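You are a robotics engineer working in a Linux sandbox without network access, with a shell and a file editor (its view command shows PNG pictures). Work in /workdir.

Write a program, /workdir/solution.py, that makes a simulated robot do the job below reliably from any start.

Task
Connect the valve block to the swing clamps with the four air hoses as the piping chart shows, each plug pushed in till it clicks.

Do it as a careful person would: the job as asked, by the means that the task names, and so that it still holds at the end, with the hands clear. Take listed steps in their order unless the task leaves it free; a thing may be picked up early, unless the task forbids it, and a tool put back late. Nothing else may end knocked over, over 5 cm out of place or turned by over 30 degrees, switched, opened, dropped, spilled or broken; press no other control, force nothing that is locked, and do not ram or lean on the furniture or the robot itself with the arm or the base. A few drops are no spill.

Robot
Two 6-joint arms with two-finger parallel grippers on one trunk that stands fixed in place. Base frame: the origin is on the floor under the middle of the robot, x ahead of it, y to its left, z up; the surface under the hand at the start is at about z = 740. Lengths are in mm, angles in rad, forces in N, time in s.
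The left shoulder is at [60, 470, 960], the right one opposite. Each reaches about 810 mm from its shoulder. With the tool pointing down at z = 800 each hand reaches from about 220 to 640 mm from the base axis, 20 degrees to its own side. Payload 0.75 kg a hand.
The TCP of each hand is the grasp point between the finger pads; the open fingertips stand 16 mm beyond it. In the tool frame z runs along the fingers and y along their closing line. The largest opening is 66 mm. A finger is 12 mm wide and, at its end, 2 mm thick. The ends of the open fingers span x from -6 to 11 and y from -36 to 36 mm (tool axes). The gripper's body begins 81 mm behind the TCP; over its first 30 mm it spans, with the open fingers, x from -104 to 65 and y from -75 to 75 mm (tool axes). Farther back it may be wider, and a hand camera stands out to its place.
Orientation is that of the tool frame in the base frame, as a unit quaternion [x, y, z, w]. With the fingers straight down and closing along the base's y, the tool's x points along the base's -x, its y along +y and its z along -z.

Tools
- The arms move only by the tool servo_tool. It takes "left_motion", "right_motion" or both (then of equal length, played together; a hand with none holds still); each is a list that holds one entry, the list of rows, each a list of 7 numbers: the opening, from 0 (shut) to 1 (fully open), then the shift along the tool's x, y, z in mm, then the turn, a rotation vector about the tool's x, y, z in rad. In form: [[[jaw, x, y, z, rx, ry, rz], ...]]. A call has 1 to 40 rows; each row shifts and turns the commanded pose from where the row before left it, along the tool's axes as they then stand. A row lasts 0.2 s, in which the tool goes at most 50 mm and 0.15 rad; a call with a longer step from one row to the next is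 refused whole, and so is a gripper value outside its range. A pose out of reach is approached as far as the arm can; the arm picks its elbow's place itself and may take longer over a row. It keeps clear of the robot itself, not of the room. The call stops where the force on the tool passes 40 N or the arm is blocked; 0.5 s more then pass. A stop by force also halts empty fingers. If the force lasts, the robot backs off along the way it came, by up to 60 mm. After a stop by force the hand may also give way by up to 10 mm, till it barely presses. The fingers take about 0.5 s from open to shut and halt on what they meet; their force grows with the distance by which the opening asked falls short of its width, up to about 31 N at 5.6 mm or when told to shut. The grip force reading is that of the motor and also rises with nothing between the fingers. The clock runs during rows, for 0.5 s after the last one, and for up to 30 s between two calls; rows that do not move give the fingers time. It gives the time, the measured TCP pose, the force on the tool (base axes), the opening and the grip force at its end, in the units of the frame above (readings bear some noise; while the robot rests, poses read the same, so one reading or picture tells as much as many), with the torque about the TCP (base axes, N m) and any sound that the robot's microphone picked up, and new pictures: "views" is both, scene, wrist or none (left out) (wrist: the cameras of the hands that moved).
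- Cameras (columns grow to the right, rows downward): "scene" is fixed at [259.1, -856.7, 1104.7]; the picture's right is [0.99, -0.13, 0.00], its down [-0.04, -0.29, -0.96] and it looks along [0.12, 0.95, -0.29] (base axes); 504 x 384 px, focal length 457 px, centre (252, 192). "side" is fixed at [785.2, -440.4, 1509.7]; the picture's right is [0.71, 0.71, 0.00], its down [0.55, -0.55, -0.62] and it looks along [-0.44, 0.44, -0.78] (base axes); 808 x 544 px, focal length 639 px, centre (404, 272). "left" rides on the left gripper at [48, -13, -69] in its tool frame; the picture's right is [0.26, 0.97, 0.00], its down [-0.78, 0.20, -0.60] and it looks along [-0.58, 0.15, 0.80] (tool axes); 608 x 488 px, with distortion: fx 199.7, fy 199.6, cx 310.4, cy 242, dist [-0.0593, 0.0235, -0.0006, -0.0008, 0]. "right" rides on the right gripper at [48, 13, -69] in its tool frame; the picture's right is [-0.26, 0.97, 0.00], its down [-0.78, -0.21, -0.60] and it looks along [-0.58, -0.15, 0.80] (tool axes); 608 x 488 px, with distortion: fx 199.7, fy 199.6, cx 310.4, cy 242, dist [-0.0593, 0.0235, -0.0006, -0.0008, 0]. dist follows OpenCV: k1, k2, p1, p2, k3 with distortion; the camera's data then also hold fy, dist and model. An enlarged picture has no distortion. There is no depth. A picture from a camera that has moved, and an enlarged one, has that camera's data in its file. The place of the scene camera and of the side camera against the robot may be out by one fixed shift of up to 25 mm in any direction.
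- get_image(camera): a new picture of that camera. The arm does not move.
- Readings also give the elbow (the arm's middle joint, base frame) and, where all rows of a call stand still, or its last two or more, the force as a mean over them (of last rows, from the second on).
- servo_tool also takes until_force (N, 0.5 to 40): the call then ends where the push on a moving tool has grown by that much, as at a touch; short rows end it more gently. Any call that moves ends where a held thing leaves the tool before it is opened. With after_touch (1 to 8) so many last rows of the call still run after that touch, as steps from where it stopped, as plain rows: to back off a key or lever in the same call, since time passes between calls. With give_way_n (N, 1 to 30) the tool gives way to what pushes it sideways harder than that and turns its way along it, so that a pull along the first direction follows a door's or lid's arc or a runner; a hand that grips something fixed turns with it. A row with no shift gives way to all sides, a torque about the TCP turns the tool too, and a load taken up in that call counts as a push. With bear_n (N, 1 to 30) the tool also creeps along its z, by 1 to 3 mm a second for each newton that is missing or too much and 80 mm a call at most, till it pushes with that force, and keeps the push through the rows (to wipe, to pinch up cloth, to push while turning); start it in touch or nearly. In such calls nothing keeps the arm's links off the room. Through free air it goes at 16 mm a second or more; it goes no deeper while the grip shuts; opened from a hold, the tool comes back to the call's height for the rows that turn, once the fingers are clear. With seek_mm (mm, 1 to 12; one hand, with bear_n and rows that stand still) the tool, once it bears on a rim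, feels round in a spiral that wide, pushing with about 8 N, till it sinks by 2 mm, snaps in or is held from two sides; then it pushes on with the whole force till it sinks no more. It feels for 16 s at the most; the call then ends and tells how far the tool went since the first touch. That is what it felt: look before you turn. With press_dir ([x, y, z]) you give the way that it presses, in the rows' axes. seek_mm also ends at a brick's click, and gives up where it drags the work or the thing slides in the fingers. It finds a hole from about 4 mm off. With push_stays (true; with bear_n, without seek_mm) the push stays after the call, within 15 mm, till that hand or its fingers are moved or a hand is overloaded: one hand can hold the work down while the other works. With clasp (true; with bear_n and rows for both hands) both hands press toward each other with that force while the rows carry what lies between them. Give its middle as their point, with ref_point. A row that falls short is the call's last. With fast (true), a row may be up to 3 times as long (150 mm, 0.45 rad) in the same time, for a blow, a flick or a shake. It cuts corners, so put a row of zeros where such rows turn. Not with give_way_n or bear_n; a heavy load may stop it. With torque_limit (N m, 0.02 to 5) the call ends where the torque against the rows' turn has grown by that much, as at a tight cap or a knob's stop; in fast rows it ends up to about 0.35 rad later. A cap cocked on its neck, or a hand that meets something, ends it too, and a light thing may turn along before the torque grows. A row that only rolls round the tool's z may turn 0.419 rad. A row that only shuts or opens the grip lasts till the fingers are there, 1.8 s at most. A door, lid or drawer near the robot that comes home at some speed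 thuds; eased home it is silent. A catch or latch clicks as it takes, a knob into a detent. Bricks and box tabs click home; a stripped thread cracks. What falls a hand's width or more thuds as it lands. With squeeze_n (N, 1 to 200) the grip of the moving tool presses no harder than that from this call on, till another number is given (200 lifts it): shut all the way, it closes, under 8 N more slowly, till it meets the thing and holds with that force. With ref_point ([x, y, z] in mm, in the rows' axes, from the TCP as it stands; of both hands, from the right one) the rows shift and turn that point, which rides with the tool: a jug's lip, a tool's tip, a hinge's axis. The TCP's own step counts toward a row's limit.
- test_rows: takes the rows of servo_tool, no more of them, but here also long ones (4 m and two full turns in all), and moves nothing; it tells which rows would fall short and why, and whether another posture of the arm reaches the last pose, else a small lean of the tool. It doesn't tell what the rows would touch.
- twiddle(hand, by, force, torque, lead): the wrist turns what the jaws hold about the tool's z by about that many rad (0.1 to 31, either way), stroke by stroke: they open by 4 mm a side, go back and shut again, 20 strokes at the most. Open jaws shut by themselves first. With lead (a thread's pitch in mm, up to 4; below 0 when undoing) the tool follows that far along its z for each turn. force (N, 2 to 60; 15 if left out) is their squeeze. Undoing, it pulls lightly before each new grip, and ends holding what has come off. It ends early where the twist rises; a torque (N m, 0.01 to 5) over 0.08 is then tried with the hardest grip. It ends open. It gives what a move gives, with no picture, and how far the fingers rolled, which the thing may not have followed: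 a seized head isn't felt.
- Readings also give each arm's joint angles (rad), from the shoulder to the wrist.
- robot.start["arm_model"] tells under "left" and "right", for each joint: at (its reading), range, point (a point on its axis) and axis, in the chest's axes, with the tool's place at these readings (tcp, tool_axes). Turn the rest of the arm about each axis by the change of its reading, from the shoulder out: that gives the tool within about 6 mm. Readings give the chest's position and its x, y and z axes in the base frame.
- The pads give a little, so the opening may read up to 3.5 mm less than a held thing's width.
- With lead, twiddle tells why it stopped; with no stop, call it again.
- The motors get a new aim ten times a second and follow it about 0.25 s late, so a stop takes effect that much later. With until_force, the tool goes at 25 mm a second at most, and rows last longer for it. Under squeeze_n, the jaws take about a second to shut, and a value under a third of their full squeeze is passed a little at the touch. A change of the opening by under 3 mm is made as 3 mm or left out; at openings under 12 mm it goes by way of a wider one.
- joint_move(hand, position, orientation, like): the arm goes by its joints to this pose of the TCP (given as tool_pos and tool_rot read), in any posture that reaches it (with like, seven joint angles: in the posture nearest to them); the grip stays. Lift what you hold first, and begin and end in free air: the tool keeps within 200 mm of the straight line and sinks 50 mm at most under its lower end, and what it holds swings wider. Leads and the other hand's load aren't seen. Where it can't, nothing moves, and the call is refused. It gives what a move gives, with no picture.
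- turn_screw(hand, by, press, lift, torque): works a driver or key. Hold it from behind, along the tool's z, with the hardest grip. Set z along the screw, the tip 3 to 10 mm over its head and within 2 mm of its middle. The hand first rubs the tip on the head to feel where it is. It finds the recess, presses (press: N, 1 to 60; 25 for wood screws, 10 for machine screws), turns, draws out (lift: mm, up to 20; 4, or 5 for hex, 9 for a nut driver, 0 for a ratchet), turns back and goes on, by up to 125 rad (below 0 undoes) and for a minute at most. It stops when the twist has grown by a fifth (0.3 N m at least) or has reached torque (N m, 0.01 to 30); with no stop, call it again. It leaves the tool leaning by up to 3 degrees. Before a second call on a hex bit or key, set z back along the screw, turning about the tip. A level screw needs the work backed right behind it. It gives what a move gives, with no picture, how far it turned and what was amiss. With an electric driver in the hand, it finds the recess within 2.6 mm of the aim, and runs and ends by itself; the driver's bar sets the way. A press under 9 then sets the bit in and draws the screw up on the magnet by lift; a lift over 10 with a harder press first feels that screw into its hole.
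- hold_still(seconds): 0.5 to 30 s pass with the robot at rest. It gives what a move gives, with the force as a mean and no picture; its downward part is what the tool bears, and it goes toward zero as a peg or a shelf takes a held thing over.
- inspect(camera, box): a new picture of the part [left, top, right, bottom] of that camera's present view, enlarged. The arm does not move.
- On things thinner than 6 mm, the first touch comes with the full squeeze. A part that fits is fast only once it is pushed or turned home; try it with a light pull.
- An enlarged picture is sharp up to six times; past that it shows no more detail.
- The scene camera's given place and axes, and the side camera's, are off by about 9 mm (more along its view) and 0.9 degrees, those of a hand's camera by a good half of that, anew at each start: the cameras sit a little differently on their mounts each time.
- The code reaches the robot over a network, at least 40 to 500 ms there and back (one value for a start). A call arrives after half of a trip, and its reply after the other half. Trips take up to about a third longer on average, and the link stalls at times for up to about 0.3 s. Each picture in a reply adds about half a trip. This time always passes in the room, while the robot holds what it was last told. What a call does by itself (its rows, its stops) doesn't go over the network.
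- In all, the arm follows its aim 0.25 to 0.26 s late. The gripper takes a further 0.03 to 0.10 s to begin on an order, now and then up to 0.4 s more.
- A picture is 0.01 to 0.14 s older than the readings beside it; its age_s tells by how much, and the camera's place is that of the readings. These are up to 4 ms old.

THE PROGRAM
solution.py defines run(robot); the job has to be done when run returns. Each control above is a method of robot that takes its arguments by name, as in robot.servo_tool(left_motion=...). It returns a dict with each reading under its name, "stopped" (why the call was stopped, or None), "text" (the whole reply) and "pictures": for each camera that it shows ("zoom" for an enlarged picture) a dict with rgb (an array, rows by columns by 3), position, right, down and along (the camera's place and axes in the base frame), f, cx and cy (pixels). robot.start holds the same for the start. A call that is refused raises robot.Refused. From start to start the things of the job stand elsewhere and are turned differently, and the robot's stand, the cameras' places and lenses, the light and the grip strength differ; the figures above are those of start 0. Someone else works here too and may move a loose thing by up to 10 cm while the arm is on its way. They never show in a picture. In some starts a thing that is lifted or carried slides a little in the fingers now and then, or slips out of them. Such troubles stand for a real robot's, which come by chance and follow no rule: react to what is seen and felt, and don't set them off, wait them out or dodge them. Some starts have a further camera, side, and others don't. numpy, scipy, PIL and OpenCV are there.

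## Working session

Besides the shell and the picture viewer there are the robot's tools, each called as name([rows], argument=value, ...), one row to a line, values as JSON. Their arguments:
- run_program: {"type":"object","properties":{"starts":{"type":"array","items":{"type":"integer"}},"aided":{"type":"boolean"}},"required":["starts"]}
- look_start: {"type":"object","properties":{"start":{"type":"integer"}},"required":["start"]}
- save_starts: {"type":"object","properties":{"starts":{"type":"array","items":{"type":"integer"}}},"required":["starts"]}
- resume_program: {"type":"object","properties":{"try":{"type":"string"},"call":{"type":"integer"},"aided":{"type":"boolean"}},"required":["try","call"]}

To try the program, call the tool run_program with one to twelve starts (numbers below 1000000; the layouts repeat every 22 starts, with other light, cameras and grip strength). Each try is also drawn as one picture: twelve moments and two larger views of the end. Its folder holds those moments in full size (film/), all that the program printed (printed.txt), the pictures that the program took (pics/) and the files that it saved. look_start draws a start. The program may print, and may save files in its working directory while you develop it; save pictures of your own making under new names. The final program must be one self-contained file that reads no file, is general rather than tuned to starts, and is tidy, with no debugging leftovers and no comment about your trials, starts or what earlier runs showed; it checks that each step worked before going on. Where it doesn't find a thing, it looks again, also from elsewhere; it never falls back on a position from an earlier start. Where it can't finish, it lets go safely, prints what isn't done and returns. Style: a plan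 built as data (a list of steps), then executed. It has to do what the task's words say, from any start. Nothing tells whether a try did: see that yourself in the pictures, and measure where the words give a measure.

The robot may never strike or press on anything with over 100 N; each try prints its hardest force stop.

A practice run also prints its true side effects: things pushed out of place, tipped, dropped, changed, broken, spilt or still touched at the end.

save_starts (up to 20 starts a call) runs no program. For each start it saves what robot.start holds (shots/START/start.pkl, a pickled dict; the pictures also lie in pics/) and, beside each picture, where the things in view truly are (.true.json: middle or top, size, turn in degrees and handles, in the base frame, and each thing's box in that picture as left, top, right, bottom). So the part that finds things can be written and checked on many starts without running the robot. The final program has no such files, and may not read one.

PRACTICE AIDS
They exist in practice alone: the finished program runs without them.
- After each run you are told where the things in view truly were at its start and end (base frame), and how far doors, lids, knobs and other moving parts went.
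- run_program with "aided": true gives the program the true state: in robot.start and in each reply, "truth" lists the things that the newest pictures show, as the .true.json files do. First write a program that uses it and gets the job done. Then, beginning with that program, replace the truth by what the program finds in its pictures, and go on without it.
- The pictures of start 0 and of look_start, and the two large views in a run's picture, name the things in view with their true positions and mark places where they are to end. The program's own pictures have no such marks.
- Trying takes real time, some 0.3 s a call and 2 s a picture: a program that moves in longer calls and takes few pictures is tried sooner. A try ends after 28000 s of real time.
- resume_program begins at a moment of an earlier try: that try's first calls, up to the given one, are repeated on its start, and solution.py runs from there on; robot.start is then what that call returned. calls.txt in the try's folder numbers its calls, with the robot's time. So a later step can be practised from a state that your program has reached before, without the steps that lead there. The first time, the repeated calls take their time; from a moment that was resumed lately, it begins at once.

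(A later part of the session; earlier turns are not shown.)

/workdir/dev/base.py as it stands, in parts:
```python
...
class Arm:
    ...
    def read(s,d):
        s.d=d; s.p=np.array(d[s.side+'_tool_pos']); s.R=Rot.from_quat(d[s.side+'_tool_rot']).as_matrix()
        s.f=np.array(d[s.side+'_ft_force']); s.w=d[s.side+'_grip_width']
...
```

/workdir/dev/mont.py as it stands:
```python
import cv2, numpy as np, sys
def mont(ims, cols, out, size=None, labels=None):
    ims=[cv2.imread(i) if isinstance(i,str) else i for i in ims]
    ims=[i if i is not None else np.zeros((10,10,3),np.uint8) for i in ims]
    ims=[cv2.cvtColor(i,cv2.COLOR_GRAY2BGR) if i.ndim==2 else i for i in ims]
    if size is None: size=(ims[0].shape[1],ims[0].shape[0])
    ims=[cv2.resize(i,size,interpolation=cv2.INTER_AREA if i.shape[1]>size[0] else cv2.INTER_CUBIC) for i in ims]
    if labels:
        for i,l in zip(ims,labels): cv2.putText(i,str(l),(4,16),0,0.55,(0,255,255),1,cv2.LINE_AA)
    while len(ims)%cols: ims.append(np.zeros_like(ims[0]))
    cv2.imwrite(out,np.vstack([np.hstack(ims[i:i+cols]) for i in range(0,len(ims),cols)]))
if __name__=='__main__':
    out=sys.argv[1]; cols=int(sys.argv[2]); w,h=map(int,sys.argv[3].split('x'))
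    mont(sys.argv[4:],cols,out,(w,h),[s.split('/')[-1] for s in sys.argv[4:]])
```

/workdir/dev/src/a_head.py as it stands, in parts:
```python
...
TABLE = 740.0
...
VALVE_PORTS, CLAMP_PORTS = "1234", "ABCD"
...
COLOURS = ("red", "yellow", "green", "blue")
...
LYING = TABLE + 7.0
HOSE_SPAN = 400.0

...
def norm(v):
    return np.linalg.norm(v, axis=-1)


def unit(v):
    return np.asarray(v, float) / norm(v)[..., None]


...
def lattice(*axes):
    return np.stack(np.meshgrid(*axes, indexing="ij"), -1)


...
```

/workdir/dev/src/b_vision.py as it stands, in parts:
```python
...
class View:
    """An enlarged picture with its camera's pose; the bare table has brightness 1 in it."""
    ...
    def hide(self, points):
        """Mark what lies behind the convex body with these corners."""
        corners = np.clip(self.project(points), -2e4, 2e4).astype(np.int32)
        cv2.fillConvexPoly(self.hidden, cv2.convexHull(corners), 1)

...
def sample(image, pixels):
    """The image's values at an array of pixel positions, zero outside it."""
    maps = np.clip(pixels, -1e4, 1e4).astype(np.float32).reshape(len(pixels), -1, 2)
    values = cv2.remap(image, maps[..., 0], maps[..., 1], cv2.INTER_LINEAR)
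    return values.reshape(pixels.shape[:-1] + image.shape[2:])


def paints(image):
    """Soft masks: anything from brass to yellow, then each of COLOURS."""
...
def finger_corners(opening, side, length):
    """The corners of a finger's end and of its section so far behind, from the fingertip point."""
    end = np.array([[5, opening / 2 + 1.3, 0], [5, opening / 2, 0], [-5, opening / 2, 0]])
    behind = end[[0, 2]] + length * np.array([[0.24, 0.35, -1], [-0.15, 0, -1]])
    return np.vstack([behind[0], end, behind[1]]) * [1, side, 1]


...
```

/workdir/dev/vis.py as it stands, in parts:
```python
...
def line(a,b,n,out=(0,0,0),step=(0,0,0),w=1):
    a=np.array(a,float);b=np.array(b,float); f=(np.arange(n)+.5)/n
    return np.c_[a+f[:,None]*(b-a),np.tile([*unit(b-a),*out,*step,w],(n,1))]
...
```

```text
right [('yellow', array([ 474.5, -265.4]), np.float64(0.98)), ('red', array([ 366.5, -305.4]), np.float64(0.96)), ('green', array([ 434.5, -459.4]), np.float64(0.94)), ('blue', array([ 350.5, -479.4]), np.float64(0.93)), ('yellow', array([ 470.5, -249.4]), np.float64(0.22)), ('yellow', array([ 468.5, -233.4]), np.float64(0.22)), ('yellow', array([464.5, -75.4]), np.float64(0.21)), ('yellow', array([472.5, -97.4]), np.float64(0.16)), ('yellow', array([ 468.5, -219.4]), np.float64(0.16)), ('yellow', array([ 476.5, -181.4]), np.float64(0.16)), ('yellow', array([ 468.5, -153.4]), np.float64(0.14)), ('yellow', array([ 472.5, -111.4]), np.float64(0.13)), ('yellow', array([ 474.5, -207.4]), np.float64(0.13))]
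done

start 4: the program ran to its end; ended at 46 s after 37 calls; force stops 0; side effects: none; picture: runs/021_start4/film.png
truly, at the start (base frame, mm): red air hose middle [337.0, -1.0, 743.0]; red hose plug middle [324.0, 244.0, 747.0], turned 72.0 degrees; red hose plug middle [361.0, -243.0, 747.0], turned -80.0 degrees; blue air hose middle [281.0, -59.0, 743.0]; blue hose plug middle [275.0, 186.0, 747.0], turned 26.0 degrees; blue hose plug middle [291.0, -305.0, 747.0], turned 50.0 degrees; yellow air hose middle [472.0, 1.0, 743.0]; yellow hose plug middle [500.0, 245.0, 747.0], turned 42.0 degrees; yellow hose plug middle [449.0, -243.0, 747.0], turned 128.0 degrees; green air hose middle [358.0, -212.0, 743.0]; green hose plug middle [309.0, 21.0, 747.0], turned 91.0 degrees; green hose plug middle [431.0, -442.0, 747.0], turned 176.0 degrees; piping chart middle [722.0, -172.0, 873.0], turned -101.0 degrees
truly, at the end (base frame, mm): red air hose middle [337.0, -1.0, 743.0]; red hose plug middle [324.0, 244.0, 747.0], turned 72.0 degrees; red hose plug middle [361.0, -243.0, 747.0], turned -80.0 degrees; blue air hose middle [281.0, -59.0, 743.0]; blue hose plug middle [275.0, 186.0, 747.0], turned 26.0 degrees; blue hose plug middle [291.0, -305.0, 747.0], turned 50.0 degrees; yellow air hose middle [472.0, 1.0, 743.0]; yellow hose plug middle [500.0, 245.0, 747.0], turned 42.0 degrees; yellow hose plug middle [449.0, -243.0, 747.0], turned 128.0 degrees; green air hose middle [358.0, -212.0, 743.0]; green hose plug middle [309.0, 21.0, 747.0], turned 91.0 degrees; green hose plug middle [431.0, -442.0, 747.0], turned 176.0 degrees
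1234ABCD
left fingers 0.9856126179036341 [126.3 122.6 109. ]
left (-90, 30, 70, 0, 35, 0) room 0.58 1234
left (-120, -20, 80, 45, 35, -20) room 0.30 1234
left (-130, 70, 80, 30, 25, -20) room 0.49 1234
left (-200, 80, 170, 10, 55, -10) room 0.66 1234
left (-110, 40, 130, 20, 35, 15) room 0.27 1234
left (-130, 100, 80, -10, 40, -20) room 0.13 1234
right fingers 1.0 [108.1  99.   87.2]
right (-90, 30, 70, 0, 35, 0) room 0.18 ABCD
right (-120, -20, 80, 45, 35, -20) room 0.20 ABCD
right (-130, 70, 80, 30, 25, -20) room 0.01 ABCD
skip (-200, 80, 170, 10, 55, -10) -0.16663226324503988
right (-110, 40, 130, 20, 35, 15) room 0.10 ABCD
skip (-130, 100, 80, -10, 40, -20) -1.0
[-0.5  0.2 -0.4  0.3  0.1 -0.6  0.8 -0.8  0.7 -1.  -1.   4. ] [492.4  82.3 784.6] -0.1973848245177252 9.784722218334949
left [('red', array([322.4, 243.6]), np.float64(0.98)), ('yellow', array([496.4, 243.6]), np.float64(0.94)), ('blue', array([272.4, 185.6]), np.float64(0.92)), ('green', array([306.4,  19.6]), np.float64(0.79)), ('yellow', array([496.4, 229.6]), np.float64(0.31)), ('yellow', array([490.4, 217.6]), np.float64(0.25)), ('yellow', array([ 456.4, -106.4]), np.float64(0.16)), ('yellow', array([468.4,  59.6]), np.float64(0.16)), ('yellow', array([464.4,  91.6]), np.float64(0.16)), ('yellow', array([484.4, 131.6]), np.float64(0.16)), ('yellow', array([462.4, -66.4]), np.float64(0.16)), ('yellow', array([462.4,  77.6]), np.float64(0.15)), ('yellow', array([466.4,  45.6]), np.float64(0.15)), ('yellow', array([456.4,  27.6]), np.float64(0.14)), ('yellow', array([486.4, 191.6]), np.float64(0.14)), ('yellow', array([470.4, 109.6]), np.float64(0.14)), ('yellow', array([454.4,  13.6]), np.float64(0.13)), ('yellow', array([454.4, -92.4]), np.float64(0.13)), ('yellow', array([486.4, 145.6]), np.float64(0.12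)), ('yellow', array([484.4, 173.6]), np.float64(0.12))]
right [('red', array([ 356.4, -241.5]), np.float64(0.99)), ('green', array([ 424.4, -441.5]), np.float64(0.97)), ('yellow', array([ 444.4, -241.5]), np.float64(0.96)), ('blue', array([ 286.4, -303.5]), np.float64(0.94)), ('yellow', array([ 446.4, -227.5]), np.float64(0.27)), ('yellow', array([ 442.4, -211.5]), np.float64(0.19)), ('yellow', array([456.4, -37.5]), np.float64(0.19)), ('yellow', array([462.4, -79.5]), np.float64(0.15)), ('yellow', array([ 444.4, -191.5]), np.float64(0.13)), ('yellow', array([ 456.4, -161.5]), np.float64(0.13))]
done

start 5: the program ran to its end; ended at 57 s after 35 calls; force stops 0; side effects: none; picture: runs/021_start5/film.png
truly, at the start (base frame, mm): red air hose middle [418.0, 6.0, 745.0]; red hose plug middle [354.0, 236.0, 747.0], turned -61.0 degrees; red hose plug middle [441.0, -236.0, 747.0], turned 41.0 degrees; blue air hose middle [321.0, -63.0, 743.0]; blue hose plug middle [327.0, 182.0, 747.0], turned 23.0 degrees; blue hose plug middle [320.0, -309.0, 747.0], turned 48.0 degrees; yellow air hose middle [538.0, 12.0, 743.0]; yellow hose plug middle [576.0, 255.0, 747.0], turned 65.0 degrees; yellow hose plug middle [511.0, -232.0, 747.0], turned 96.0 degrees; green air hose middle [388.0, -6.0, 743.0]; green hose plug middle [412.0, 237.0, 747.0], turned 147.0 degrees; green hose plug middle [375.0, -251.0, 747.0], turned 169.0 degrees
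truly, at the end (base frame, mm): red air hose middle [418.0, 6.0, 745.0]; red hose plug middle [354.0, 236.0, 747.0], turned -61.0 degrees; red hose plug middle [441.0, -236.0, 747.0], turned 41.0 degrees; blue air hose middle [321.0, -63.0, 743.0]; blue hose plug middle [327.0, 182.0, 747.0], turned 23.0 degrees; blue hose plug middle [320.0, -309.0, 747.0], turned 48.0 degrees; yellow air hose middle [538.0, 12.0, 743.0]; yellow hose plug middle [576.0, 255.0, 747.0], turned 65.0 degrees; yellow hose plug middle [511.0, -232.0, 747.0], turned 96.0 degrees; green air hose middle [388.0, -6.0, 743.0]; green hose plug middle [412.0, 237.0, 747.0], turned 147.0 degrees; green hose plug middle [375.0, -251.0, 747.0], turned 169.0 degrees
234ABCD
left fingers 0.9428661289183717 [108.5 100.4  91. ]
left (-90, 30, 70, 0, 35, 0) room 0.48 1234A
left (-120, -20, 80, 45, 35, -20) room 0.05 1234
left (-130, 70, 80, 30, 25, -20) room 0.41 1234
left (-200, 80, 170, 10, 55, -10) room 0.66 1234A
skip (-110, 40, 130, 20, 35, 15) -0.05784343835127831
left (-130, 100, 80, -10, 40, -20) room 0.04 1234A
right fingers 0.9868421052631579 [114.5 104.7  92.4]
right (-90, 30, 70, 0, 35, 0) room 0.24 ABCD
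right (-120, -20, 80, 45, 35, -20) room 0.28 ABCD
right (-130, 70, 80, 30, 25, -20) room 0.16 ABCD
skip (-200, 80, 170, 10, 55, -10) -0.09529816947933245
right (-110, 40, 130, 20, 35, 15) room 0.26 ABCD
skip (-130, 100, 80, -10, 40, -20) -1.0
[-0.8  0.2 -0.4  1.  -1.4 -5.   0.9 -0.6  0.6 -1.  -0.8 -1.8] [547.1  80.9 784.5] -0.8430739489985941 22.597313059664145
left [('green', array([413.1, 237.2]), np.float64(1.0)), ('red', array([357.1, 237.2]), np.float64(0.97)), ('blue', array([329.1, 183.2]), np.float64(0.92)), ('yellow', array([ 513.1, -142.8]), np.float64(0.24)), ('yellow', array([ 519.1, -130.8]), np.float64(0.19)), ('yellow', array([555.1, 159.2]), np.float64(0.18)), ('yellow', array([531.1, 103.2]), np.float64(0.18)), ('yellow', array([535.1,  63.2]), np.float64(0.18)), ('yellow', array([529.1,  89.2]), np.float64(0.18)), ('yellow', array([551.1, 143.2]), np.float64(0.17)), ('yellow', array([527.1, -66.8]), np.float64(0.17)), ('yellow', array([523.1,  37.2]), np.float64(0.17)), ('yellow', array([529.1, -52.8]), np.float64(0.17)), ('yellow', array([517.1, -88.8]), np.float64(0.16)), ('yellow', array([521.1,  23.2]), np.float64(0.16)), ('yellow', array([537.1, 121.2]), np.float64(0.15)), ('yellow', array([535.1,  77.2]), np.float64(0.14)), ('yellow', array([553.1, 173.2]), np.float64(0.13)), ('yellow', array([521.1,   9.2]), np.float64(0.12))]
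right [('yellow', array([ 507.1, -230.1]), np.float64(0.95)), ('red', array([ 435.1, -236.1]), np.float64(0.92)), ('blue', array([ 315.1, -308.1]), np.float64(0.92)), ('green', array([ 371.1, -248.1]), np.float64(0.84)), ('yellow', array([ 511.1, -216.1]), np.float64(0.23)), ('yellow', array([ 507.1, -200.1]), np.float64(0.2)), ('yellow', array([527.1, -80.1]), np.float64(0.18)), ('yellow', array([ 507.1, -186.1]), np.float64(0.15)), ('yellow', array([ 521.1, -148.1]), np.float64(0.14)), ('yellow', array([ 519.1, -162.1]), np.float64(0.14)), ('yellow', array([ 519.1, -110.1]), np.float64(0.13))]
done

start 6: the program ran to its end; ended at 50 s after 37 calls; force stops 0; side effects: none; picture: runs/021_start6/film.png
truly, at the start (base frame, mm): red air hose middle [494.0, -205.0, 743.0]; red hose plug middle [472.0, 39.0, 747.0], turned 59.0 degrees; red hose plug middle [516.0, -450.0, 747.0], turned 39.0 degrees; blue air hose middle [286.0, -87.0, 743.0]; blue hose plug middle [296.0, 157.0, 747.0], turned 22.0 degrees; blue hose plug middle [280.0, -333.0, 747.0], turned 47.0 degrees; yellow air hose middle [413.0, 28.0, 743.0]; yellow hose plug middle [432.0, 273.0, 747.0], turned 44.0 degrees; yellow hose plug middle [399.0, -217.0, 747.0], turned 130.0 degrees; green air hose middle [347.0, -151.0, 743.0]; green hose plug middle [347.0, 94.0, 747.0], turned 152.0 degrees; green hose plug middle [349.0, -397.0, 747.0], turned 154.0 degrees
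truly, at the end (base frame, mm): red air hose middle [494.0, -205.0, 743.0]; red hose plug middle [472.0, 39.0, 747.0], turned 59.0 degrees; red hose plug middle [516.0, -450.0, 747.0], turned 39.0 degrees; blue air hose middle [286.0, -87.0, 743.0]; blue hose plug middle [296.0, 157.0, 747.0], turned 22.0 degrees; blue hose plug middle [280.0, -333.0, 747.0], turned 47.0 degrees; yellow air hose middle [413.0, 28.0, 743.0]; yellow hose plug middle [432.0, 273.0, 747.0], turned 44.0 degrees; yellow hose plug middle [399.0, -217.0, 747.0], turned 130.0 degrees; green air hose middle [347.0, -151.0, 743.0]; green hose plug middle [347.0, 94.0, 747.0], turned 152.0 degrees; green hose plug middle [349.0, -397.0, 747.0], turned 154.0 degrees
1234ABCD
left fingers 0.9736842105263158 [109.6 101.2  89.5]
left (-90, 30, 70, 0, 35, 0) room 0.52 1234
left (-120, -20, 80, 45, 35, -20) room 0.11 1234
left (-130, 70, 80, 30, 25, -20) room 0.43 1234
left (-200, 80, 170, 10, 55, -10) room 0.70 1234
left (-110, 40, 130, 20, 35, 15) room 0.06 1234
left (-130, 100, 80, -10, 40, -20) room 0.12 1234
right fingers 0.993421052631579 [108.9  97.2  85.1]
right (-90, 30, 70, 0, 35, 0) room 0.19 ABCD
right (-120, -20, 80, 45, 35, -20) room 0.20 ABCD
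right (-130, 70, 80, 30, 25, -20) room 0.02 ABCD
skip (-200, 80, 170, 10, 55, -10) -0.19137773554390858
right (-110, 40, 130, 20, 35, 15) room 0.10 ABCD
skip (-130, 100, 80, -10, 40, -20) -1.0
[ 0.1  0.1 -0.2  0.2  1.   1.8  1.9 -0.5  0.6 -2.3 -2.3 -0. ] [492.4  86.4 785. ] 0.40983241580229024 12.812817001403452
left [('yellow', array([428.4, 276.6]), np.float64(0.99)), ('red', array([468.4,  42.6]), np.float64(0.96)), ('green', array([344.4,  96.6]), np.float64(0.91)), ('blue', array([294.4, 158.6]), np.float64(0.9)), ('yellow', array([428.4, 262.6]), np.float64(0.31)), ('yellow', array([428.4, 248.6]), np.float64(0.23)), ('yellow', array([ 398.4, -145.4]), np.float64(0.19)), ('yellow', array([408.4,  86.6]), np.float64(0.16)), ('yellow', array([404.4, 122.6]), np.float64(0.14)), ('yellow', array([402.4, 108.6]), np.float64(0.14)), ('yellow', array([410.4, -37.4]), np.float64(0.14)), ('yellow', array([420.4, 158.6]), np.float64(0.14)), ('yellow', array([ 406.4, -121.4]), np.float64(0.14)), ('yellow', array([398.4,  50.6]), np.float64(0.13))]
right [('blue', array([ 280.4, -330.5]), np.float64(0.95)), ('green', array([ 350.4, -392.5]), np.float64(0.92)), ('yellow', array([ 398.4, -210.5]), np.float64(0.91)), ('yellow', array([ 400.4, -196.5]), np.float64(0.39)), ('yellow', array([ 396.4, -180.5]), np.float64(0.18)), ('yellow', array([406.4, -42.5]), np.float64(0.16)), ('yellow', array([410.4, -56.5]), np.float64(0.14)), ('yellow', array([ 396.4, -166.5]), np.float64(0.14)), ('yellow', array([ 408.4, -124.5]), np.float64(0.13)), ('yellow', array([402.4, -98.5]), np.float64(0.12))]
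done

start 7: the program ran to its end; ended at 56 s after 39 calls; force stops 0; side effects: none; picture: runs/021_start7/film.png
truly, at the start (base frame, mm): red air hose middle [446.0, -132.0, 743.0]; red hose plug middle [472.0, 113.0, 747.0], turned 48.0 degrees; red hose plug middle [421.0, -376.0, 747.0], turned 28.0 degrees; blue air hose middle [326.0, -125.0, 743.0]; blue hose plug middle [348.0, 119.0, 747.0], turned 25.0 degrees; blue hose plug middle [308.0, -371.0, 747.0], turned 53.0 degrees; yellow air hose middle [410.0, -24.0, 743.0]; yellow hose plug middle [417.0, 222.0, 747.0], turned 47.0 degrees; yellow hose plug middle [407.0, -269.0, 747.0], turned 133.0 degrees; green air hose middle [358.0, 46.0, 743.0]; green hose plug middle [391.0, 289.0, 747.0], turned 142.0 degrees; green hose plug middle [326.0, -198.0, 747.0], turned 143.0 degrees
truly, at the end (base frame, mm): red air hose middle [446.0, -132.0, 743.0]; red hose plug middle [472.0, 113.0, 747.0], turned 48.0 degrees; red hose plug middle [421.0, -376.0, 747.0], turned 28.0 degrees; blue air hose middle [326.0, -125.0, 743.0]; blue hose plug middle [348.0, 119.0, 747.0], turned 25.0 degrees; blue hose plug middle [308.0, -371.0, 747.0], turned 53.0 degrees; yellow air hose middle [410.0, -24.0, 743.0]; yellow hose plug middle [417.0, 222.0, 747.0], turned 47.0 degrees; yellow hose plug middle [407.0, -269.0, 747.0], turned 133.0 degrees; green air hose middle [358.0, 46.0, 743.0]; green hose plug middle [391.0, 289.0, 747.0], turned 142.0 degrees; green hose plug middle [326.0, -198.0, 747.0], turned 143.0 degrees
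34ABCD
left fingers 0.9605263157894737 [117.9 112.7  95.8]
left (-90, 30, 70, 0, 35, 0) room 0.57 1234
left (-120, -20, 80, 45, 35, -20) room 0.58 1234
left (-130, 70, 80, 30, 25, -20) room 0.45 1234
left (-200, 80, 170, 10, 55, -10) room 0.36 1234
left (-110, 40, 130, 20, 35, 15) room 0.46 1234
left (-130, 100, 80, -10, 40, -20) room 0.06 1234
right fingers 1.0 [106.5 103.2  90.8]
right (-90, 30, 70, 0, 35, 0) room 0.38 ABCD
right (-120, -20, 80, 45, 35, -20) room 0.42 ABCD
right (-130, 70, 80, 30, 25, -20) room 0.18 ABCD
right (-200, 80, 170, 10, 55, -10) room 0.06 ABCD
right (-110, 40, 130, 20, 35, 15) room 0.15 ABCD
skip (-130, 100, 80, -10, 40, -20) -1.0
[-0.9  0.1  0.   1.2 -0.9 -2.1 -0.4  0.2 -0.3  0.9  1.1  4.1] [493.4 132.  783.5] -0.3218340377170544 27.47597121927839
left [('yellow', array([413.4, 223.1]), np.float64(1.0)), ('red', array([467.4, 115.1]), np.float64(0.97)), ('green', array([387.4, 291.1]), np.float64(0.95)), ('blue', array([345.4, 121.1]), np.float64(0.94)), ('yellow', array([415.4, 209.1]), np.float64(0.44)), ('yellow', array([413.4, 195.1]), np.float64(0.17)), ('yellow', array([411.4, 109.1]), np.float64(0.15)), ('yellow', array([403.4,  41.1]), np.float64(0.15)), ('yellow', array([413.4, 123.1]), np.float64(0.14)), ('yellow', array([397.4,  65.1]), np.float64(0.14)), ('yellow', array([399.4,  85.1]), np.float64(0.14)), ('yellow', array([393.4,  -2.9]), np.float64(0.12))]
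right [('blue', array([ 301.4, -370. ]), np.float64(0.98)), ('yellow', array([ 401.4, -268. ]), np.float64(0.98)), ('red', array([ 413.4, -376. ]), np.float64(0.96)), ('green', array([ 321.4, -194. ]), np.float64(0.82)), ('yellow', array([ 403.4, -254. ]), np.float64(0.3)), ('yellow', array([ 397.4, -240. ]), np.float64(0.22)), ('yellow', array([397.4,  36. ]), np.float64(0.17)), ('yellow', array([ 397.4, -224. ]), np.float64(0.16)), ('yellow', array([401.4,  20. ]), np.float64(0.16)), ('yellow', array([ 407.4, -106. ]), np.float64(0.14)), ('yellow', array([ 407.4, -180. ]), np.float64(0.13)), ('yellow', array([ 401.4, -150. ]), np.float64(0.13))]
done

start 8: the program ran to its end; ended at 55 s after 37 calls; force stops 0; side effects: none; picture: runs/021_start8/film.png
truly, at the start (base frame, mm): red air hose middle [422.0, 72.0, 743.0]; red hose plug middle [430.0, 318.0, 747.0], turned 61.0 degrees; red hose plug middle [408.0, -173.0, 747.0], turned 37.0 degrees; blue air hose middle [326.0, -154.0, 745.0]; blue hose plug middle [390.0, 82.0, 747.0], turned 76.0 degrees; blue hose plug middle [259.0, -391.0, 747.0], turned 49.0 degrees; yellow air hose middle [436.0, 6.0, 743.0]; yellow hose plug middle [457.0, 251.0, 747.0], turned 67.0 degrees; yellow hose plug middle [419.0, -239.0, 747.0], turned 115.0 degrees; green air hose middle [324.0, -126.0, 743.0]; green hose plug middle [272.0, 114.0, 747.0], turned 179.0 degrees; green hose plug middle [377.0, -365.0, 747.0], turned 171.0 degrees
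truly, at the end (base frame, mm): red air hose middle [422.0, 72.0, 743.0]; red hose plug middle [430.0, 318.0, 747.0], turned 61.0 degrees; red hose plug middle [408.0, -173.0, 747.0], turned 37.0 degrees; blue air hose middle [326.0, -154.0, 745.0]; blue hose plug middle [390.0, 82.0, 747.0], turned 76.0 degrees; blue hose plug middle [259.0, -391.0, 747.0], turned 49.0 degrees; yellow air hose middle [436.0, 6.0, 743.0]; yellow hose plug middle [457.0, 251.0, 747.0], turned 67.0 degrees; yellow hose plug middle [419.0, -239.0, 747.0], turned 115.0 degrees; green air hose middle [324.0, -126.0, 743.0]; green hose plug middle [272.0, 114.0, 747.0], turned 179.0 degrees; green hose plug middle [377.0, -365.0, 747.0], turned 171.0 degrees
34ABCD
left fingers 0.993421052631579 [113.  107.6  93.7]
left (-90, 30, 70, 0, 35, 0) room 0.63 1234
left (-120, -20, 80, 45, 35, -20) room 0.54 1234
left (-130, 70, 80, 30, 25, -20) room 0.47 1234
left (-200, 80, 170, 10, 55, -10) room 0.44 1234
left (-110, 40, 130, 20, 35, 15) room 0.53 1234
left (-130, 100, 80, -10, 40, -20) room 0.08 1234
right fingers 0.993421052631579 [110.1 103.8  90.1]
right (-90, 30, 70, 0, 35, 0) room 0.23 ABCD
right (-120, -20, 80, 45, 35, -20) room 0.26 ABCD
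right (-130, 70, 80, 30, 25, -20) room 0.04 ABCD
skip (-200, 80, 170, 10, 55, -10) -0.026153520402652397
right (-110, 40, 130, 20, 35, 15) room 0.13 ABCD
skip (-130, 100, 80, -10, 40, -20) -1.0
[ 0.4  0.  -0.2 -1.5  0.1  3.2  0.7 -0.1 -0.1 -1.2 -0.8  2.3] [444.8 132.6 784.9] 0.21259438898660293 16.64972949437523
left [('red', array([430.8, 320.1]), np.float64(0.99)), ('green', array([274.8, 114.1]), np.float64(0.92)), ('blue', array([388.8,  84.1]), np.float64(0.89)), ('yellow', array([446.8, 134.1]), np.float64(0.17)), ('red', array([436.8, 114.1]), np.float64(0.17)), ('yellow', array([452.8, 172.1]), np.float64(0.16)), ('yellow', array([434.8,  60.1]), np.float64(0.16)), ('red', array([432.8, 100.1]), np.float64(0.16)), ('yellow', array([422.8,  32.1]), np.float64(0.16)), ('yellow', array([452.8, 188.1]), np.float64(0.16)), ('red', array([430.8,  76.1]), np.float64(0.15)), ('yellow', array([450.8, 158.1]), np.float64(0.15)), ('yellow', array([448.8, 202.1]), np.float64(0.15)), ('red', array([428.8,  46.1]), np.float64(0.15)), ('yellow', array([450.8, 252.1]), np.float64(0.14)), ('yellow', array([428.8, -35.9]), np.float64(0.14)), ('yellow', array([422.8,  18.1]), np.float64(0.13))]
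right [('yellow', array([ 422.8, -235.3]), np.float64(0.99)), ('green', array([ 378.8, -365.3]), np.float64(0.97)), ('blue', array([ 260.8, -391.3]), np.float64(0.94)), ('red', array([ 410.8, -169.3]), np.float64(0.87)), ('yellow', array([ 424.8, -221.3]), np.float64(0.49)), ('yellow', array([ 424.8, -207.3]), np.float64(0.19)), ('yellow', array([426.8,  20.7]), np.float64(0.18)), ('yellow', array([ 420.8, -193.3]), np.float64(0.15)), ('yellow', array([ 432.8, -157.3]), np.float64(0.15)), ('yellow', array([434.8, -73.3]), np.float64(0.14)), ('yellow', array([434.8, -59.3]), np.float64(0.13)), ('yellow', array([ 422.8, -179.3]), np.float64(0.13)), ('yellow', array([ 432.8, -143.3]), np.float64(0.12)), ('yellow', array([424.8, -25.3]), np.float64(0.12))]
done

start 9: the program ran to its end; ended at 57 s after 35 calls; force stops 0; side effects: none; picture: runs/021_start9/film.png
truly, at the start (base frame, mm): red air hose middle [431.0, -30.0, 743.0]; red hose plug middle [453.0, 215.0, 747.0], turned 49.0 degrees; red hose plug middle [411.0, -274.0, 747.0], turned 29.0 degrees; blue air hose middle [318.0, 19.0, 743.0]; blue hose plug middle [370.0, 252.0, 747.0], turned 22.0 degrees; blue hose plug middle [255.0, -217.0, 747.0], turned 59.0 degrees; yellow air hose middle [364.0, -76.0, 746.0]; yellow hose plug middle [310.0, 159.0, 747.0], turned 24.0 degrees; yellow hose plug middle [338.0, -314.0, 747.0], turned 162.0 degrees; green air hose middle [345.0, -180.0, 744.0]; green hose plug middle [299.0, 59.0, 747.0], turned -83.0 degrees; green hose plug middle [375.0, -419.0, 747.0], turned 163.0 degrees
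truly, at the end (base frame, mm): red air hose middle [431.0, -30.0, 743.0]; red hose plug middle [453.0, 215.0, 747.0], turned 49.0 degrees; red hose plug middle [411.0, -274.0, 747.0], turned 29.0 degrees; blue air hose middle [318.0, 19.0, 743.0]; blue hose plug middle [370.0, 252.0, 747.0], turned 22.0 degrees; blue hose plug middle [255.0, -217.0, 747.0], turned 59.0 degrees; yellow air hose middle [364.0, -76.0, 746.0]; yellow hose plug middle [310.0, 159.0, 747.0], turned 24.0 degrees; yellow hose plug middle [338.0, -314.0, 747.0], turned 162.0 degrees; green air hose middle [345.0, -180.0, 744.0]; green hose plug middle [299.0, 59.0, 747.0], turned -83.0 degrees; green hose plug middle [375.0, -419.0, 747.0], turned 163.0 degrees
34ABCD
left fingers 0.9932530965459975 [102.5 100.1  93.8]
left (-90, 30, 70, 0, 35, 0) room 0.70 1234
left (-120, -20, 80, 45, 35, -20) room 0.45 1234
left (-130, 70, 80, 30, 25, -20) room 0.58 1234
left (-200, 80, 170, 10, 55, -10) room 0.57 1234A
left (-110, 40, 130, 20, 35, 15) room 0.51 1234
left (-130, 100, 80, -10, 40, -20) room 0.17 1234A
right fingers 0.993421052631579 [79.1 75.4 66.4]
right (-90, 30, 70, 0, 35, 0) room 0.09 ABCD
right (-120, -20, 80, 45, 35, -20) room 0.12 ABCD
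skip (-130, 70, 80, 30, 25, -20) -0.08543908941980849
skip (-200, 80, 170, 10, 55, -10) -0.12741205459814164
right (-110, 40, 130, 20, 35, 15) room 0.35 ABCD
skip (-130, 100, 80, -10, 40, -20) -1.0
[-2.7  0.8 -0.5  4.4 -0.1 -0.8  0.5 -0.5  0.5 -1.6  1.   0.1] [437.1  82.1 782.3] -0.31543222850433583 37.80698403198982
left [('yellow', array([303.1, 160.7]), np.float64(0.99)), ('blue', array([361.1, 254.7]), np.float64(0.94)), ('red', array([441.1, 216.7]), np.float64(0.9)), ('green', array([291.1,  60.7]), np.float64(0.86)), ('yellow', array([307.1, 146.7]), np.float64(0.27)), ('yellow', array([ 371.1, -123.3]), np.float64(0.18)), ('yellow', array([313.1, 134.7]), np.float64(0.14)), ('yellow', array([365.1, -13.3]), np.float64(0.14)), ('blue', array([327.1, 110.7]), np.float64(0.14)), ('blue', array([345.1,  74.7]), np.float64(0.13)), ('blue', array([339.1,  86.7]), np.float64(0.13)), ('yellow', array([351.1,  60.7]), np.float64(0.13))]
right [('yellow', array([ 329.1, -308.3]), np.float64(0.97)), ('green', array([ 365.1, -414.3]), np.float64(0.94)), ('red', array([ 401.1, -268.3]), np.float64(0.93)), ('blue', array([ 247.1, -212.3]), np.float64(0.83)), ('yellow', array([ 335.1, -296.3]), np.float64(0.28)), ('yellow', array([363.1, -20.3]), np.float64(0.2)), ('yellow', array([ 335.1, -280.3]), np.float64(0.19)), ('yellow', array([ 357.1, -242.3]), np.float64(0.16)), ('yellow', array([367.1, -34.3]), np.float64(0.15)), ('yellow', array([ 375.1, -150.3]), np.float64(0.15)), ('yellow', array([ 363.1, -222.3]), np.float64(0.14)), ('yellow', array([ 375.1, -136.3]), np.float64(0.14)), ('yellow', array([ 361.1, -200.3]), np.float64(0.14)), ('green', array([ 347.1, -254.3]), np.float64(0.13))]
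done

start 10: the program ran to its end; ended at 50 s after 29 calls; force stops 0; side effects: none; picture: runs/021_start10/film.png
truly, at the start (base frame, mm): red air hose middle [378.0, -67.0, 743.0]; red hose plug middle [429.0, 173.0, 747.0], turned 42.0 degrees; red hose plug middle [328.0, -307.0, 747.0], turned 22.0 degrees; blue air hose middle [303.0, -212.0, 743.0]; blue hose plug middle [298.0, 33.0, 747.0], turned 25.0 degrees; blue hose plug middle [311.0, -458.0, 747.0], turned 50.0 degrees; yellow air hose middle [422.0, -185.0, 743.0]; yellow hose plug middle [429.0, 61.0, 747.0], turned 47.0 degrees; yellow hose plug middle [420.0, -430.0, 747.0], turned 133.0 degrees; green air hose middle [247.0, -44.0, 743.0]; green hose plug middle [244.0, 201.0, 747.0], turned 153.0 degrees; green hose plug middle [251.0, -290.0, 747.0], turned 155.0 degrees; piping chart middle [705.0, -25.0, 873.0], turned -103.0 degrees
truly, at the end (base frame, mm): red air hose middle [378.0, -67.0, 743.0]; red hose plug middle [429.0, 173.0, 747.0], turned 42.0 degrees; red hose plug middle [328.0, -307.0, 747.0], turned 22.0 degrees; blue air hose middle [303.0, -212.0, 743.0]; blue hose plug middle [298.0, 33.0, 747.0], turned 25.0 degrees; blue hose plug middle [311.0, -458.0, 747.0], turned 50.0 degrees; yellow air hose middle [422.0, -185.0, 743.0]; yellow hose plug middle [429.0, 61.0, 747.0], turned 47.0 degrees; yellow hose plug middle [420.0, -430.0, 747.0], turned 133.0 degrees; green air hose middle [247.0, -44.0, 743.0]; green hose plug middle [244.0, 201.0, 747.0], turned 153.0 degrees; green hose plug middle [251.0, -290.0, 747.0], turned 155.0 degrees
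234ABCD
left fingers 1.0 [108.9 104.6  94.7]
left (-90, 30, 70, 0, 35, 0) room 0.43 1234
skip (-120, -20, 80, 45, 35, -20) -0.45
left (-130, 70, 80, 30, 25, -20) room 0.46 1234
left (-200, 80, 170, 10, 55, -10) room 0.66 
skip (-110, 40, 130, 20, 35, 15) -0.45
left (-130, 100, 80, -10, 40, -20) room 0.24 1234
right fingers 0.9671052631578947 [108.2 101.3  86.3]
skip (-90, 30, 70, 0, 35, 0) -0.0142990172328199
right (-120, -20, 80, 45, 35, -20) room 0.08 ABCD
skip (-130, 70, 80, 30, 25, -20) -0.162790661958522
skip (-200, 80, 170, 10, 55, -10) -0.330336678728508
right (-110, 40, 130, 20, 35, 15) room 0.16 ABCD
skip (-130, 100, 80, -10, 40, -20) -1.0
[ 0.5  0.4 -0.2  2.   2.8 -2.   1.1 -0.9  0.6 -0.1 -4.   1.7] [440.2  39.  785. ] 1.5415305023536963 10.497823801892242
left [('yellow', array([426.2,  66.8]), np.float64(0.98)), ('red', array([424.2, 180.8]), np.float64(0.97)), ('blue', array([296.2,  34.8]), np.float64(0.87)), ('green', array([240.2, 200.8]), np.float64(0.3)), ('yellow', array([422.2,  52.8]), np.float64(0.28)), ('yellow', array([422.2,  36.8]), np.float64(0.23)), ('yellow', array([412.2, -81.2]), np.float64(0.17)), ('yellow', array([426.2, -43.2]), np.float64(0.16)), ('yellow', array([ 416.2, -185.2]), np.float64(0.16)), ('yellow', array([412.2, -95.2]), np.float64(0.16)), ('yellow', array([ 420.2, -121.2]), np.float64(0.15)), ('yellow', array([416.2, -63.2]), np.float64(0.14)), ('yellow', array([ 412.2, -141.2]), np.float64(0.13)), ('yellow', array([422.2,  22.8]), np.float64(0.13))]
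right [('yellow', array([ 428.2, -420.7]), np.float64(0.98)), ('blue', array([ 320.2, -452.7]), np.float64(0.97)), ('red', array([ 334.2, -298.7]), np.float64(0.88)), ('green', array([ 256.2, -284.7]), np.float64(0.79)), ('yellow', array([ 428.2, -406.7]), np.float64(0.34)), ('yellow', array([ 424.2, -392.7]), np.float64(0.22)), ('yellow', array([416.2, -80.7]), np.float64(0.2)), ('yellow', array([ 422.2, -378.7]), np.float64(0.18)), ('yellow', array([ 410.2, -108.7]), np.float64(0.15)), ('yellow', array([ 418.2, -132.7]), np.float64(0.15)), ('yellow', array([ 428.2, -256.7]), np.float64(0.14)), ('yellow', array([ 430.2, -352.7]), np.float64(0.14)), ('yellow', array([ 430.2, -328.7]), np.float64(0.14)), ('yellow', array([ 410.2, -188.7]), np.float64(0.12)), ('yellow', array([ 424.2, -312.7]), np.float64(0.12))]
done

start 12: the program ran to its end; ended at 60 s after 37 calls; force stops 0; side effects: none; picture: runs/021_start12/film.png
truly, at the start (base frame, mm): red air hose middle [448.0, 100.0, 745.0]; red hose plug middle [498.0, 337.0, 747.0], turned 176.0 degrees; red hose plug middle [394.0, -135.0, 747.0], turned 155.0 degrees; blue air hose middle [333.0, 82.0, 743.0]; blue hose plug middle [377.0, 323.0, 747.0], turned 14.0 degrees; blue hose plug middle [293.0, -160.0, 747.0], turned 39.0 degrees; yellow air hose middle [441.0, 100.0, 743.0]; yellow hose plug middle [433.0, 345.0, 747.0], turned 21.0 degrees; yellow hose plug middle [452.0, -144.0, 747.0], turned -138.0 degrees; green air hose middle [384.0, -46.0, 744.0]; green hose plug middle [444.0, 192.0, 747.0], turned -105.0 degrees; green hose plug middle [327.0, -285.0, 747.0], turned 148.0 degrees
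truly, at the end (base frame, mm): red air hose middle [448.0, 100.0, 745.0]; red hose plug middle [498.0, 337.0, 747.0], turned 176.0 degrees; red hose plug middle [394.0, -135.0, 747.0], turned 155.0 degrees; blue air hose middle [333.0, 82.0, 743.0]; blue hose plug middle [377.0, 323.0, 747.0], turned 14.0 degrees; blue hose plug middle [293.0, -160.0, 747.0], turned 39.0 degrees; yellow air hose middle [441.0, 100.0, 743.0]; yellow hose plug middle [433.0, 345.0, 747.0], turned 21.0 degrees; yellow hose plug middle [452.0, -144.0, 747.0], turned -138.0 degrees; green air hose middle [384.0, -46.0, 744.0]; green hose plug middle [444.0, 192.0, 747.0], turned -105.0 degrees; green hose plug middle [327.0, -285.0, 747.0], turned 148.0 degrees
t (-90, 30, 70, 0, 35, 0) room 0.44 1234
left (-120, -20, 80, 45, 35, -20) room 0.49 1234
left (-130, 70, 80, 30, 25, -20) room 0.31 1234
left (-200, 80, 170, 10, 55, -10) room 0.16 1234
left (-110, 40, 130, 20, 35, 15) room 0.27 1234
skip (-130, 100, 80, -10, 40, -20) -1.0
right fingers 0.99850485120949 [116.7 104.3  87.1]
right (-90, 30, 70, 0, 35, 0) room 0.51 ABCD
right (-120, -20, 80, 45, 35, -20) room 0.55 ABCD
right (-130, 70, 80, 30, 25, -20) room 0.42 ABCD
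right (-200, 80, 170, 10, 55, -10) room 0.29 ABCD
right (-110, 40, 130, 20, 35, 15) room 0.39 ABCD
skip (-130, 100, 80, -10, 40, -20) -0.022165691628592166
[-0.2  0.7 -0.7  3.   2.1 -2.7 -0.6 -0.  -0.3  3.6 -0.6  3.2] [491.9 189.2 784.8] 0.55186895985278 16.620323675476634
left [('yellow', array([433.9, 347.6]), np.float64(0.99)), ('blue', array([375.9, 325.6]), np.float64(0.92)), ('green', array([445.9, 189.6]), np.float64(0.89)), ('red', array([495.9, 339.6]), np.float64(0.58)), ('yellow', array([435.9, 333.6]), np.float64(0.39)), ('yellow', array([431.9, 319.6]), np.float64(0.26)), ('green', array([431.9, 189.6]), np.float64(0.25)), ('yellow', array([427.9, 173.6]), np.float64(0.18)), ('yellow', array([453.9,   7.6]), np.float64(0.17)), ('yellow', array([439.9, 223.6]), np.float64(0.17)), ('yellow', array([457.9,  21.6]), np.float64(0.16)), ('yellow', array([429.9, 113.6]), np.float64(0.16)), ('yellow', array([429.9, 207.6]), np.float64(0.16)), ('red', array([449.9,  47.6]), np.float64(0.16)), ('red', array([435.9,  89.6]), np.float64(0.16)), ('yellow', array([431.9, 305.6]), np.float64(0.14)), ('yellow', array([439.9, 237.6]), np.float64(0.13)), ('yellow', array([439.9, 267.6]), np.float64(0.13))]
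right [('yellow', array([ 451.9, -135.3]), np.float64(1.0)), ('blue', array([ 293.9, -153.3]), np.float64(0.98)), ('green', array([ 329.9, -279.3]), np.float64(0.96)), ('red', array([ 393.9, -127.3]), np.float64(0.95)), ('yellow', array([ 453.9, -121.3]), np.float64(0.28)), ('yellow', array([423.9, 100.7]), np.float64(0.23)), ('yellow', array([ 447.9, -105.3]), np.float64(0.22)), ('red', array([439.9,  48.7]), np.float64(0.19)), ('yellow', array([447.9,  30.7]), np.float64(0.19)), ('yellow', array([445.9, -91.3]), np.float64(0.17)), ('yellow', array([453.9, -45.3]), np.float64(0.16)), ('yellow', array([445.9, -25.3]), np.float64(0.15)), ('yellow', array([449.9,  16.7]), np.float64(0.15)), ('yellow', array([425.9,  84.7]), np.float64(0.15)), ('yellow', array([453.9, -65.3]), np.float64(0.14))]
done

start 14: the program ran to its end; ended at 57 s after 33 calls; force stops 0; side effects: none; picture: runs/021_start14/film.png
truly, at the start (base frame, mm): red air hose middle [471.0, -86.0, 743.0]; red hose plug middle [441.0, 158.0, 747.0], turned 61.0 degrees; red hose plug middle [501.0, -330.0, 747.0], turned 41.0 degrees; blue air hose middle [326.0, -210.0, 743.0]; blue hose plug middle [314.0, 34.0, 747.0], turned 27.0 degrees; blue hose plug middle [342.0, -456.0, 747.0], turned 52.0 degrees; yellow air hose middle [459.0, -163.0, 743.0]; yellow hose plug middle [427.0, 80.0, 747.0], turned 56.0 degrees; yellow hose plug middle [495.0, -406.0, 747.0], turned 142.0 degrees; green air hose middle [437.0, -258.0, 743.0]; green hose plug middle [387.0, -17.0, 747.0], turned 164.0 degrees; green hose plug middle [488.0, -498.0, 747.0], turned 166.0 degrees
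truly, at the end (base frame, mm): red air hose middle [471.0, -86.0, 743.0]; red hose plug middle [441.0, 158.0, 747.0], turned 61.0 degrees; red hose plug middle [501.0, -330.0, 747.0], turned 41.0 degrees; blue air hose middle [326.0, -210.0, 743.0]; blue hose plug middle [314.0, 34.0, 747.0], turned 27.0 degrees; blue hose plug middle [342.0, -456.0, 747.0], turned 52.0 degrees; yellow air hose middle [459.0, -163.0, 743.0]; yellow hose plug middle [427.0, 80.0, 747.0], turned 56.0 degrees; yellow hose plug middle [495.0, -406.0, 747.0], turned 142.0 degrees; green air hose middle [437.0, -258.0, 743.0]; green hose plug middle [387.0, -17.0, 747.0], turned 164.0 degrees; green hose plug middle [488.0, -498.0, 747.0], turned 166.0 degrees
1234ABCD
left fingers 0.993421052631579 [103.6  97.2  89.7]
left (-90, 30, 70, 0, 35, 0) room 0.26 1234
skip (-120, -20, 80, 45, 35, -20) -0.45
left (-130, 70, 80, 30, 25, -20) room 0.36 1234
left (-200, 80, 170, 10, 55, -10) room 0.60 1234
skip (-110, 40, 130, 20, 35, 15) -0.45
left (-130, 100, 80, -10, 40, -20) room 0.17 1234
right fingers 0.9671052631578947 [118.3 112.  102.2]
right (-90, 30, 70, 0, 35, 0) room 0.13 ABCD
right (-120, -20, 80, 45, 35, -20) room 0.16 ABCD
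right (-130, 70, 80, 30, 25, -20) room 0.00 ABCD
skip (-200, 80, 170, 10, 55, -10) -0.27219692295667963
right (-110, 40, 130, 20, 35, 15) room 0.07 ABCD
skip (-130, 100, 80, -10, 40, -20) -1.0
[-1.   0.4 -0.3  0.3 -0.2 -1.7 -0.4 -0.5  0.7 -0.8  2.4  0.8] [536.  -23.  784.7] -0.41184957492692736 10.9532108535177
left [('red', array([434. , 153.9]), np.float64(0.98)), ('yellow', array([418. ,  75.9]), np.float64(0.95)), ('blue', array([308. ,  31.9]), np.float64(0.9)), ('green', array([378. , -20.1]), np.float64(0.82)), ('yellow', array([418. ,  61.9]), np.float64(0.29)), ('yellow', array([420. ,  45.9]), np.float64(0.19)), ('yellow', array([434. , -30.1]), np.float64(0.16)), ('yellow', array([ 450. , -200.1]), np.float64(0.15)), ('yellow', array([ 436. , -108.1]), np.float64(0.15)), ('yellow', array([426. , -84.1]), np.float64(0.14)), ('yellow', array([426. , -60.1]), np.float64(0.13)), ('yellow', array([ 432. , -140.1]), np.float64(0.13))]
right [('yellow', array([ 482. , -411.3]), np.float64(0.99)), ('red', array([ 488. , -335.3]), np.float64(0.98)), ('green', array([ 474. , -505.3]), np.float64(0.94)), ('blue', array([ 328. , -461.3]), np.float64(0.86)), ('yellow', array([ 480. , -397.3]), np.float64(0.37)), ('yellow', array([ 472. , -381.3]), np.float64(0.21)), ('red', array([ 474. , -333.3]), np.float64(0.2)), ('yellow', array([ 428. , -109.3]), np.float64(0.18)), ('yellow', array([ 474. , -347.3]), np.float64(0.17)), ('red', array([ 456. , -239.3]), np.float64(0.17)), ('red', array([ 460. , -259.3]), np.float64(0.17)), ('yellow', array([ 470. , -365.3]), np.float64(0.16)), ('yellow', array([ 436. , -129.3]), np.float64(0.16)), ('red', array([ 450. , -221.3]), np.float64(0.15)), ('red', array([ 470. , -309.3]), np.float64(0.14)), ('yellow', array([ 434. , -175.3]), np.float64(0.13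)), ('yellow', array([ 460. , -279.3]), np.float64(0.12)), ('yellow', array([ 462. , -293.3]), np.float64(0.12))]
done
```

```bash
cd /workdir/dev/src; cat >> b_vision.py <<'E'
def glyph(ink):
    """A character's ink, cut to its box, scaled to a square and made ready for comparing."""
    x, y, width, height = cv2.boundingRect(ink)
    square = cv2.resize(ink[y:y + height, x:x + width].astype(np.float32), (24, 24), interpolation=cv2.INTER_AREA)
    square = cv2.GaussianBlur(square, (0, 0), 1.5).ravel()
    return unit(square - square.mean() + 1e-6)


def read_labels(crops, names):
    """Share the names out among pictures of ringed characters; None unless the reading is clear."""
    samples = []
    for crop in crops:
        dark = crop < (np.percentile(crop, 3) + np.percentile(crop, 80)) / 2
        dark &= norm(lattice(*[np.linspace(-1, 1, len(crop))] * 2)) < 0.66
        count, labels, stats, _ = cv2.connectedComponentsWithStats(dark.astype(np.uint8))
        if count < 2:
            return None
        samples.append(glyph((labels == 1 + stats[1:, cv2.CC_STAT_AREA].argmax()).astype(np.uint8)))
    printed = [glyph(cv2.putText(np.zeros((120, 120), np.uint8), name, (15, 100), cv2.FONT_HERSHEY_SIMPLEX, 3, 1, 11))
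               for name in names]
    likeness = np.array(samples) @ np.array(printed).T
    ranked = sorted(itertools.permutations(range(4)), key=lambda order: -likeness[range(4), order].sum())
    best, second = (likeness[range(4), order] for order in ranked[:2])
    return [names[i] for i in ranked[0]] if best.min() > 0.4 and best.sum() - second.sum() > 0.2 else None


def read_chart(view, beyond):
    """The chart's rows as (valve port, colour, clamp port), or None. It stands past x = beyond."""
    rays = view.rays(lattice(*map(np.arange, view.hidden.shape))[..., ::-1])
    behind = view.pos[2] + rays[..., 2] / np.maximum(rays[..., 0], 1e-6) * (beyond - view.pos[0]) > TABLE
    bars = []
    for colour, mask in zip(COLOURS, np.moveaxis(paints(view.image)[..., 1:], -1, 0)):
        count, labels, stats, _ = cv2.connectedComponentsWithStats(((mask > 0.5) & behind).astype(np.uint8))
        lines = []
        for label in 1 + np.flatnonzero(stats[1:, cv2.CC_STAT_AREA] > 150):
            pixels = np.argwhere(labels == label)[:, ::-1]
            _, spread, (along, _) = np.linalg.svd(pixels - pixels.mean(0), full_matrices=False)
            if spread[0] > 8 * spread[1] and abs(along[0]) > 0.7:
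                run = (pixels - pixels.mean(0)) @ along * np.sign(along[0])
                lines.append((spread[0], pixels[run < run.min() + 3].mean(0), pixels[run > run.max() - 3].mean(0)))
        if not lines:
            return None
        bars.append((colour, *max(lines, key=lambda line: line[0])[1:]))
    bars.sort(key=lambda bar: bar[1][1] + bar[2][1])
    ends = lattice(np.arange(4.0), [0, CHART_BAR])[..., ::-1]
    warp, _ = cv2.findHomography(ends.reshape(-1, 2), np.array([bar[1:] for bar in bars]).reshape(-1, 2))
    if warp is None:
        return None
    patch = lattice(*[np.linspace(-0.5, 0.5, 80)] * 2)[..., ::-1]
    sides = []
    for side, names in enumerate((VALVE_PORTS, CLAMP_PORTS)):
        centres = ends[:, side] + [CHART_RING * (2 * side - 1), 0]
        sides.append(read_labels([sample(view.image, cv2.perspectiveTransform(patch + centre, warp)).mean(2)
                                  for centre in centres], names))
    return list(zip(sides[0], [bar[0] for bar in bars], sides[1])) if all(sides) else None


E
sed -i 's/^HOSE_SPAN = 400.0/HOSE_SPAN = 400.0\nCHART_BAR, CHART_RING = 4.6, 0.46  # length of a coloured bar and radius of a ring, in row spacings/' a_head.py
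cat > ../lib.py <<'E'
import sys,glob,pickle,json,time; sys.path.insert(0,'/workdir/dev')
for _f in sorted(glob.glob('/workdir/dev/src/[a-z]_*.py')): exec(compile(open(_f).read(),_f,'exec'))
from mont import mont
np.set_printoptions(precision=2,suppress=True,linewidth=170)
def load(run): return pickle.load(open(glob.glob('/workdir/runs/%s/log.pkl'%run)[0],'rb'))
def view(e):
    pic=dict(e['pic']); pic['rgb']=cv2.imdecode(pic['rgb'],1); v=View(pic,e['pos'],e['rot'],e['white'])
    for side in (-1, 1):
        c=finger_corners(e['opening']-0.6,side,40)+0.3*unit([1,0,1]); v.hide(np.vstack([c,c[0]-20*X])@e['hand'][1].T+e['hand'][0])
    return v
def show(v,g=150): return np.ascontiguousarray(np.clip(v.image[...,::-1]*g,0,255).astype(np.uint8))
E
cd /workdir; cat > dev/t7.py <<'E'
exec(open('/workdir/dev/lib.py').read())
ims=[]; _rl=read_labels; _g=glyph; G=[]
def glyph(ink): G.append(_g(ink)); return G[-1]
def read_labels(crops,names):
    G.clear(); ims.extend(np.clip(c/c.max()*255,0,255).astype(np.uint8) for c in crops); r=_rl(crops,names)
    if len(G)==8:
        L=np.array(G[:4])@np.array(G[4:]).T; s=sorted([(L[range(4),o].sum(),L[range(4),o].min()) for o in itertools.permutations(range(4))]); print('  min %.2f lead %.2f'%(s[-1][1],s[-1][0]-s[-2][0]),end='')
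    return r
for r in sorted(glob.glob('runs/021_*')):
    e=[e for e in load(r[5:]) if e['tag']=='chart'][0]; v=view(e)
    c=read_chart(v,e['hand'][0][0]+130+70); print(r,c and ' '.join(''.join(x) for x in c))
mont(ims,16,'v/a.png')
E
python3 dev/t7.py
```

```text
  min 0.03 lead 0.05  min 0.87 lead 0.50runs/021_start0 None
  min 0.14 lead 0.04  min 0.83 lead 0.50runs/021_start1 None
  min 0.08 lead 0.02  min 0.86 lead 0.48runs/021_start10 None
  min 0.11 lead 0.17  min -0.26 lead 0.16runs/021_start12 None
  min 0.32 lead 0.03  min 0.81 lead 0.47runs/021_start14 None
  min 0.00 lead 0.07  min 0.86 lead 0.54runs/021_start2 None
  min 0.05 lead 0.03  min 0.81 lead 0.47runs/021_start4 None
  min 0.22 lead 0.12  min 0.85 lead 0.47runs/021_start5 None
  min 0.30 lead 0.02  min 0.83 lead 0.52runs/021_start6 None
  min -0.06 lead 0.01  min 0.81 lead 0.49runs/021_start7 None
  min 0.04 lead 0.05  min 0.89 lead 0.52runs/021_start8 None
  min 0.03 lead 0.08  min 0.87 lead 0.55runs/021_start9 None
```

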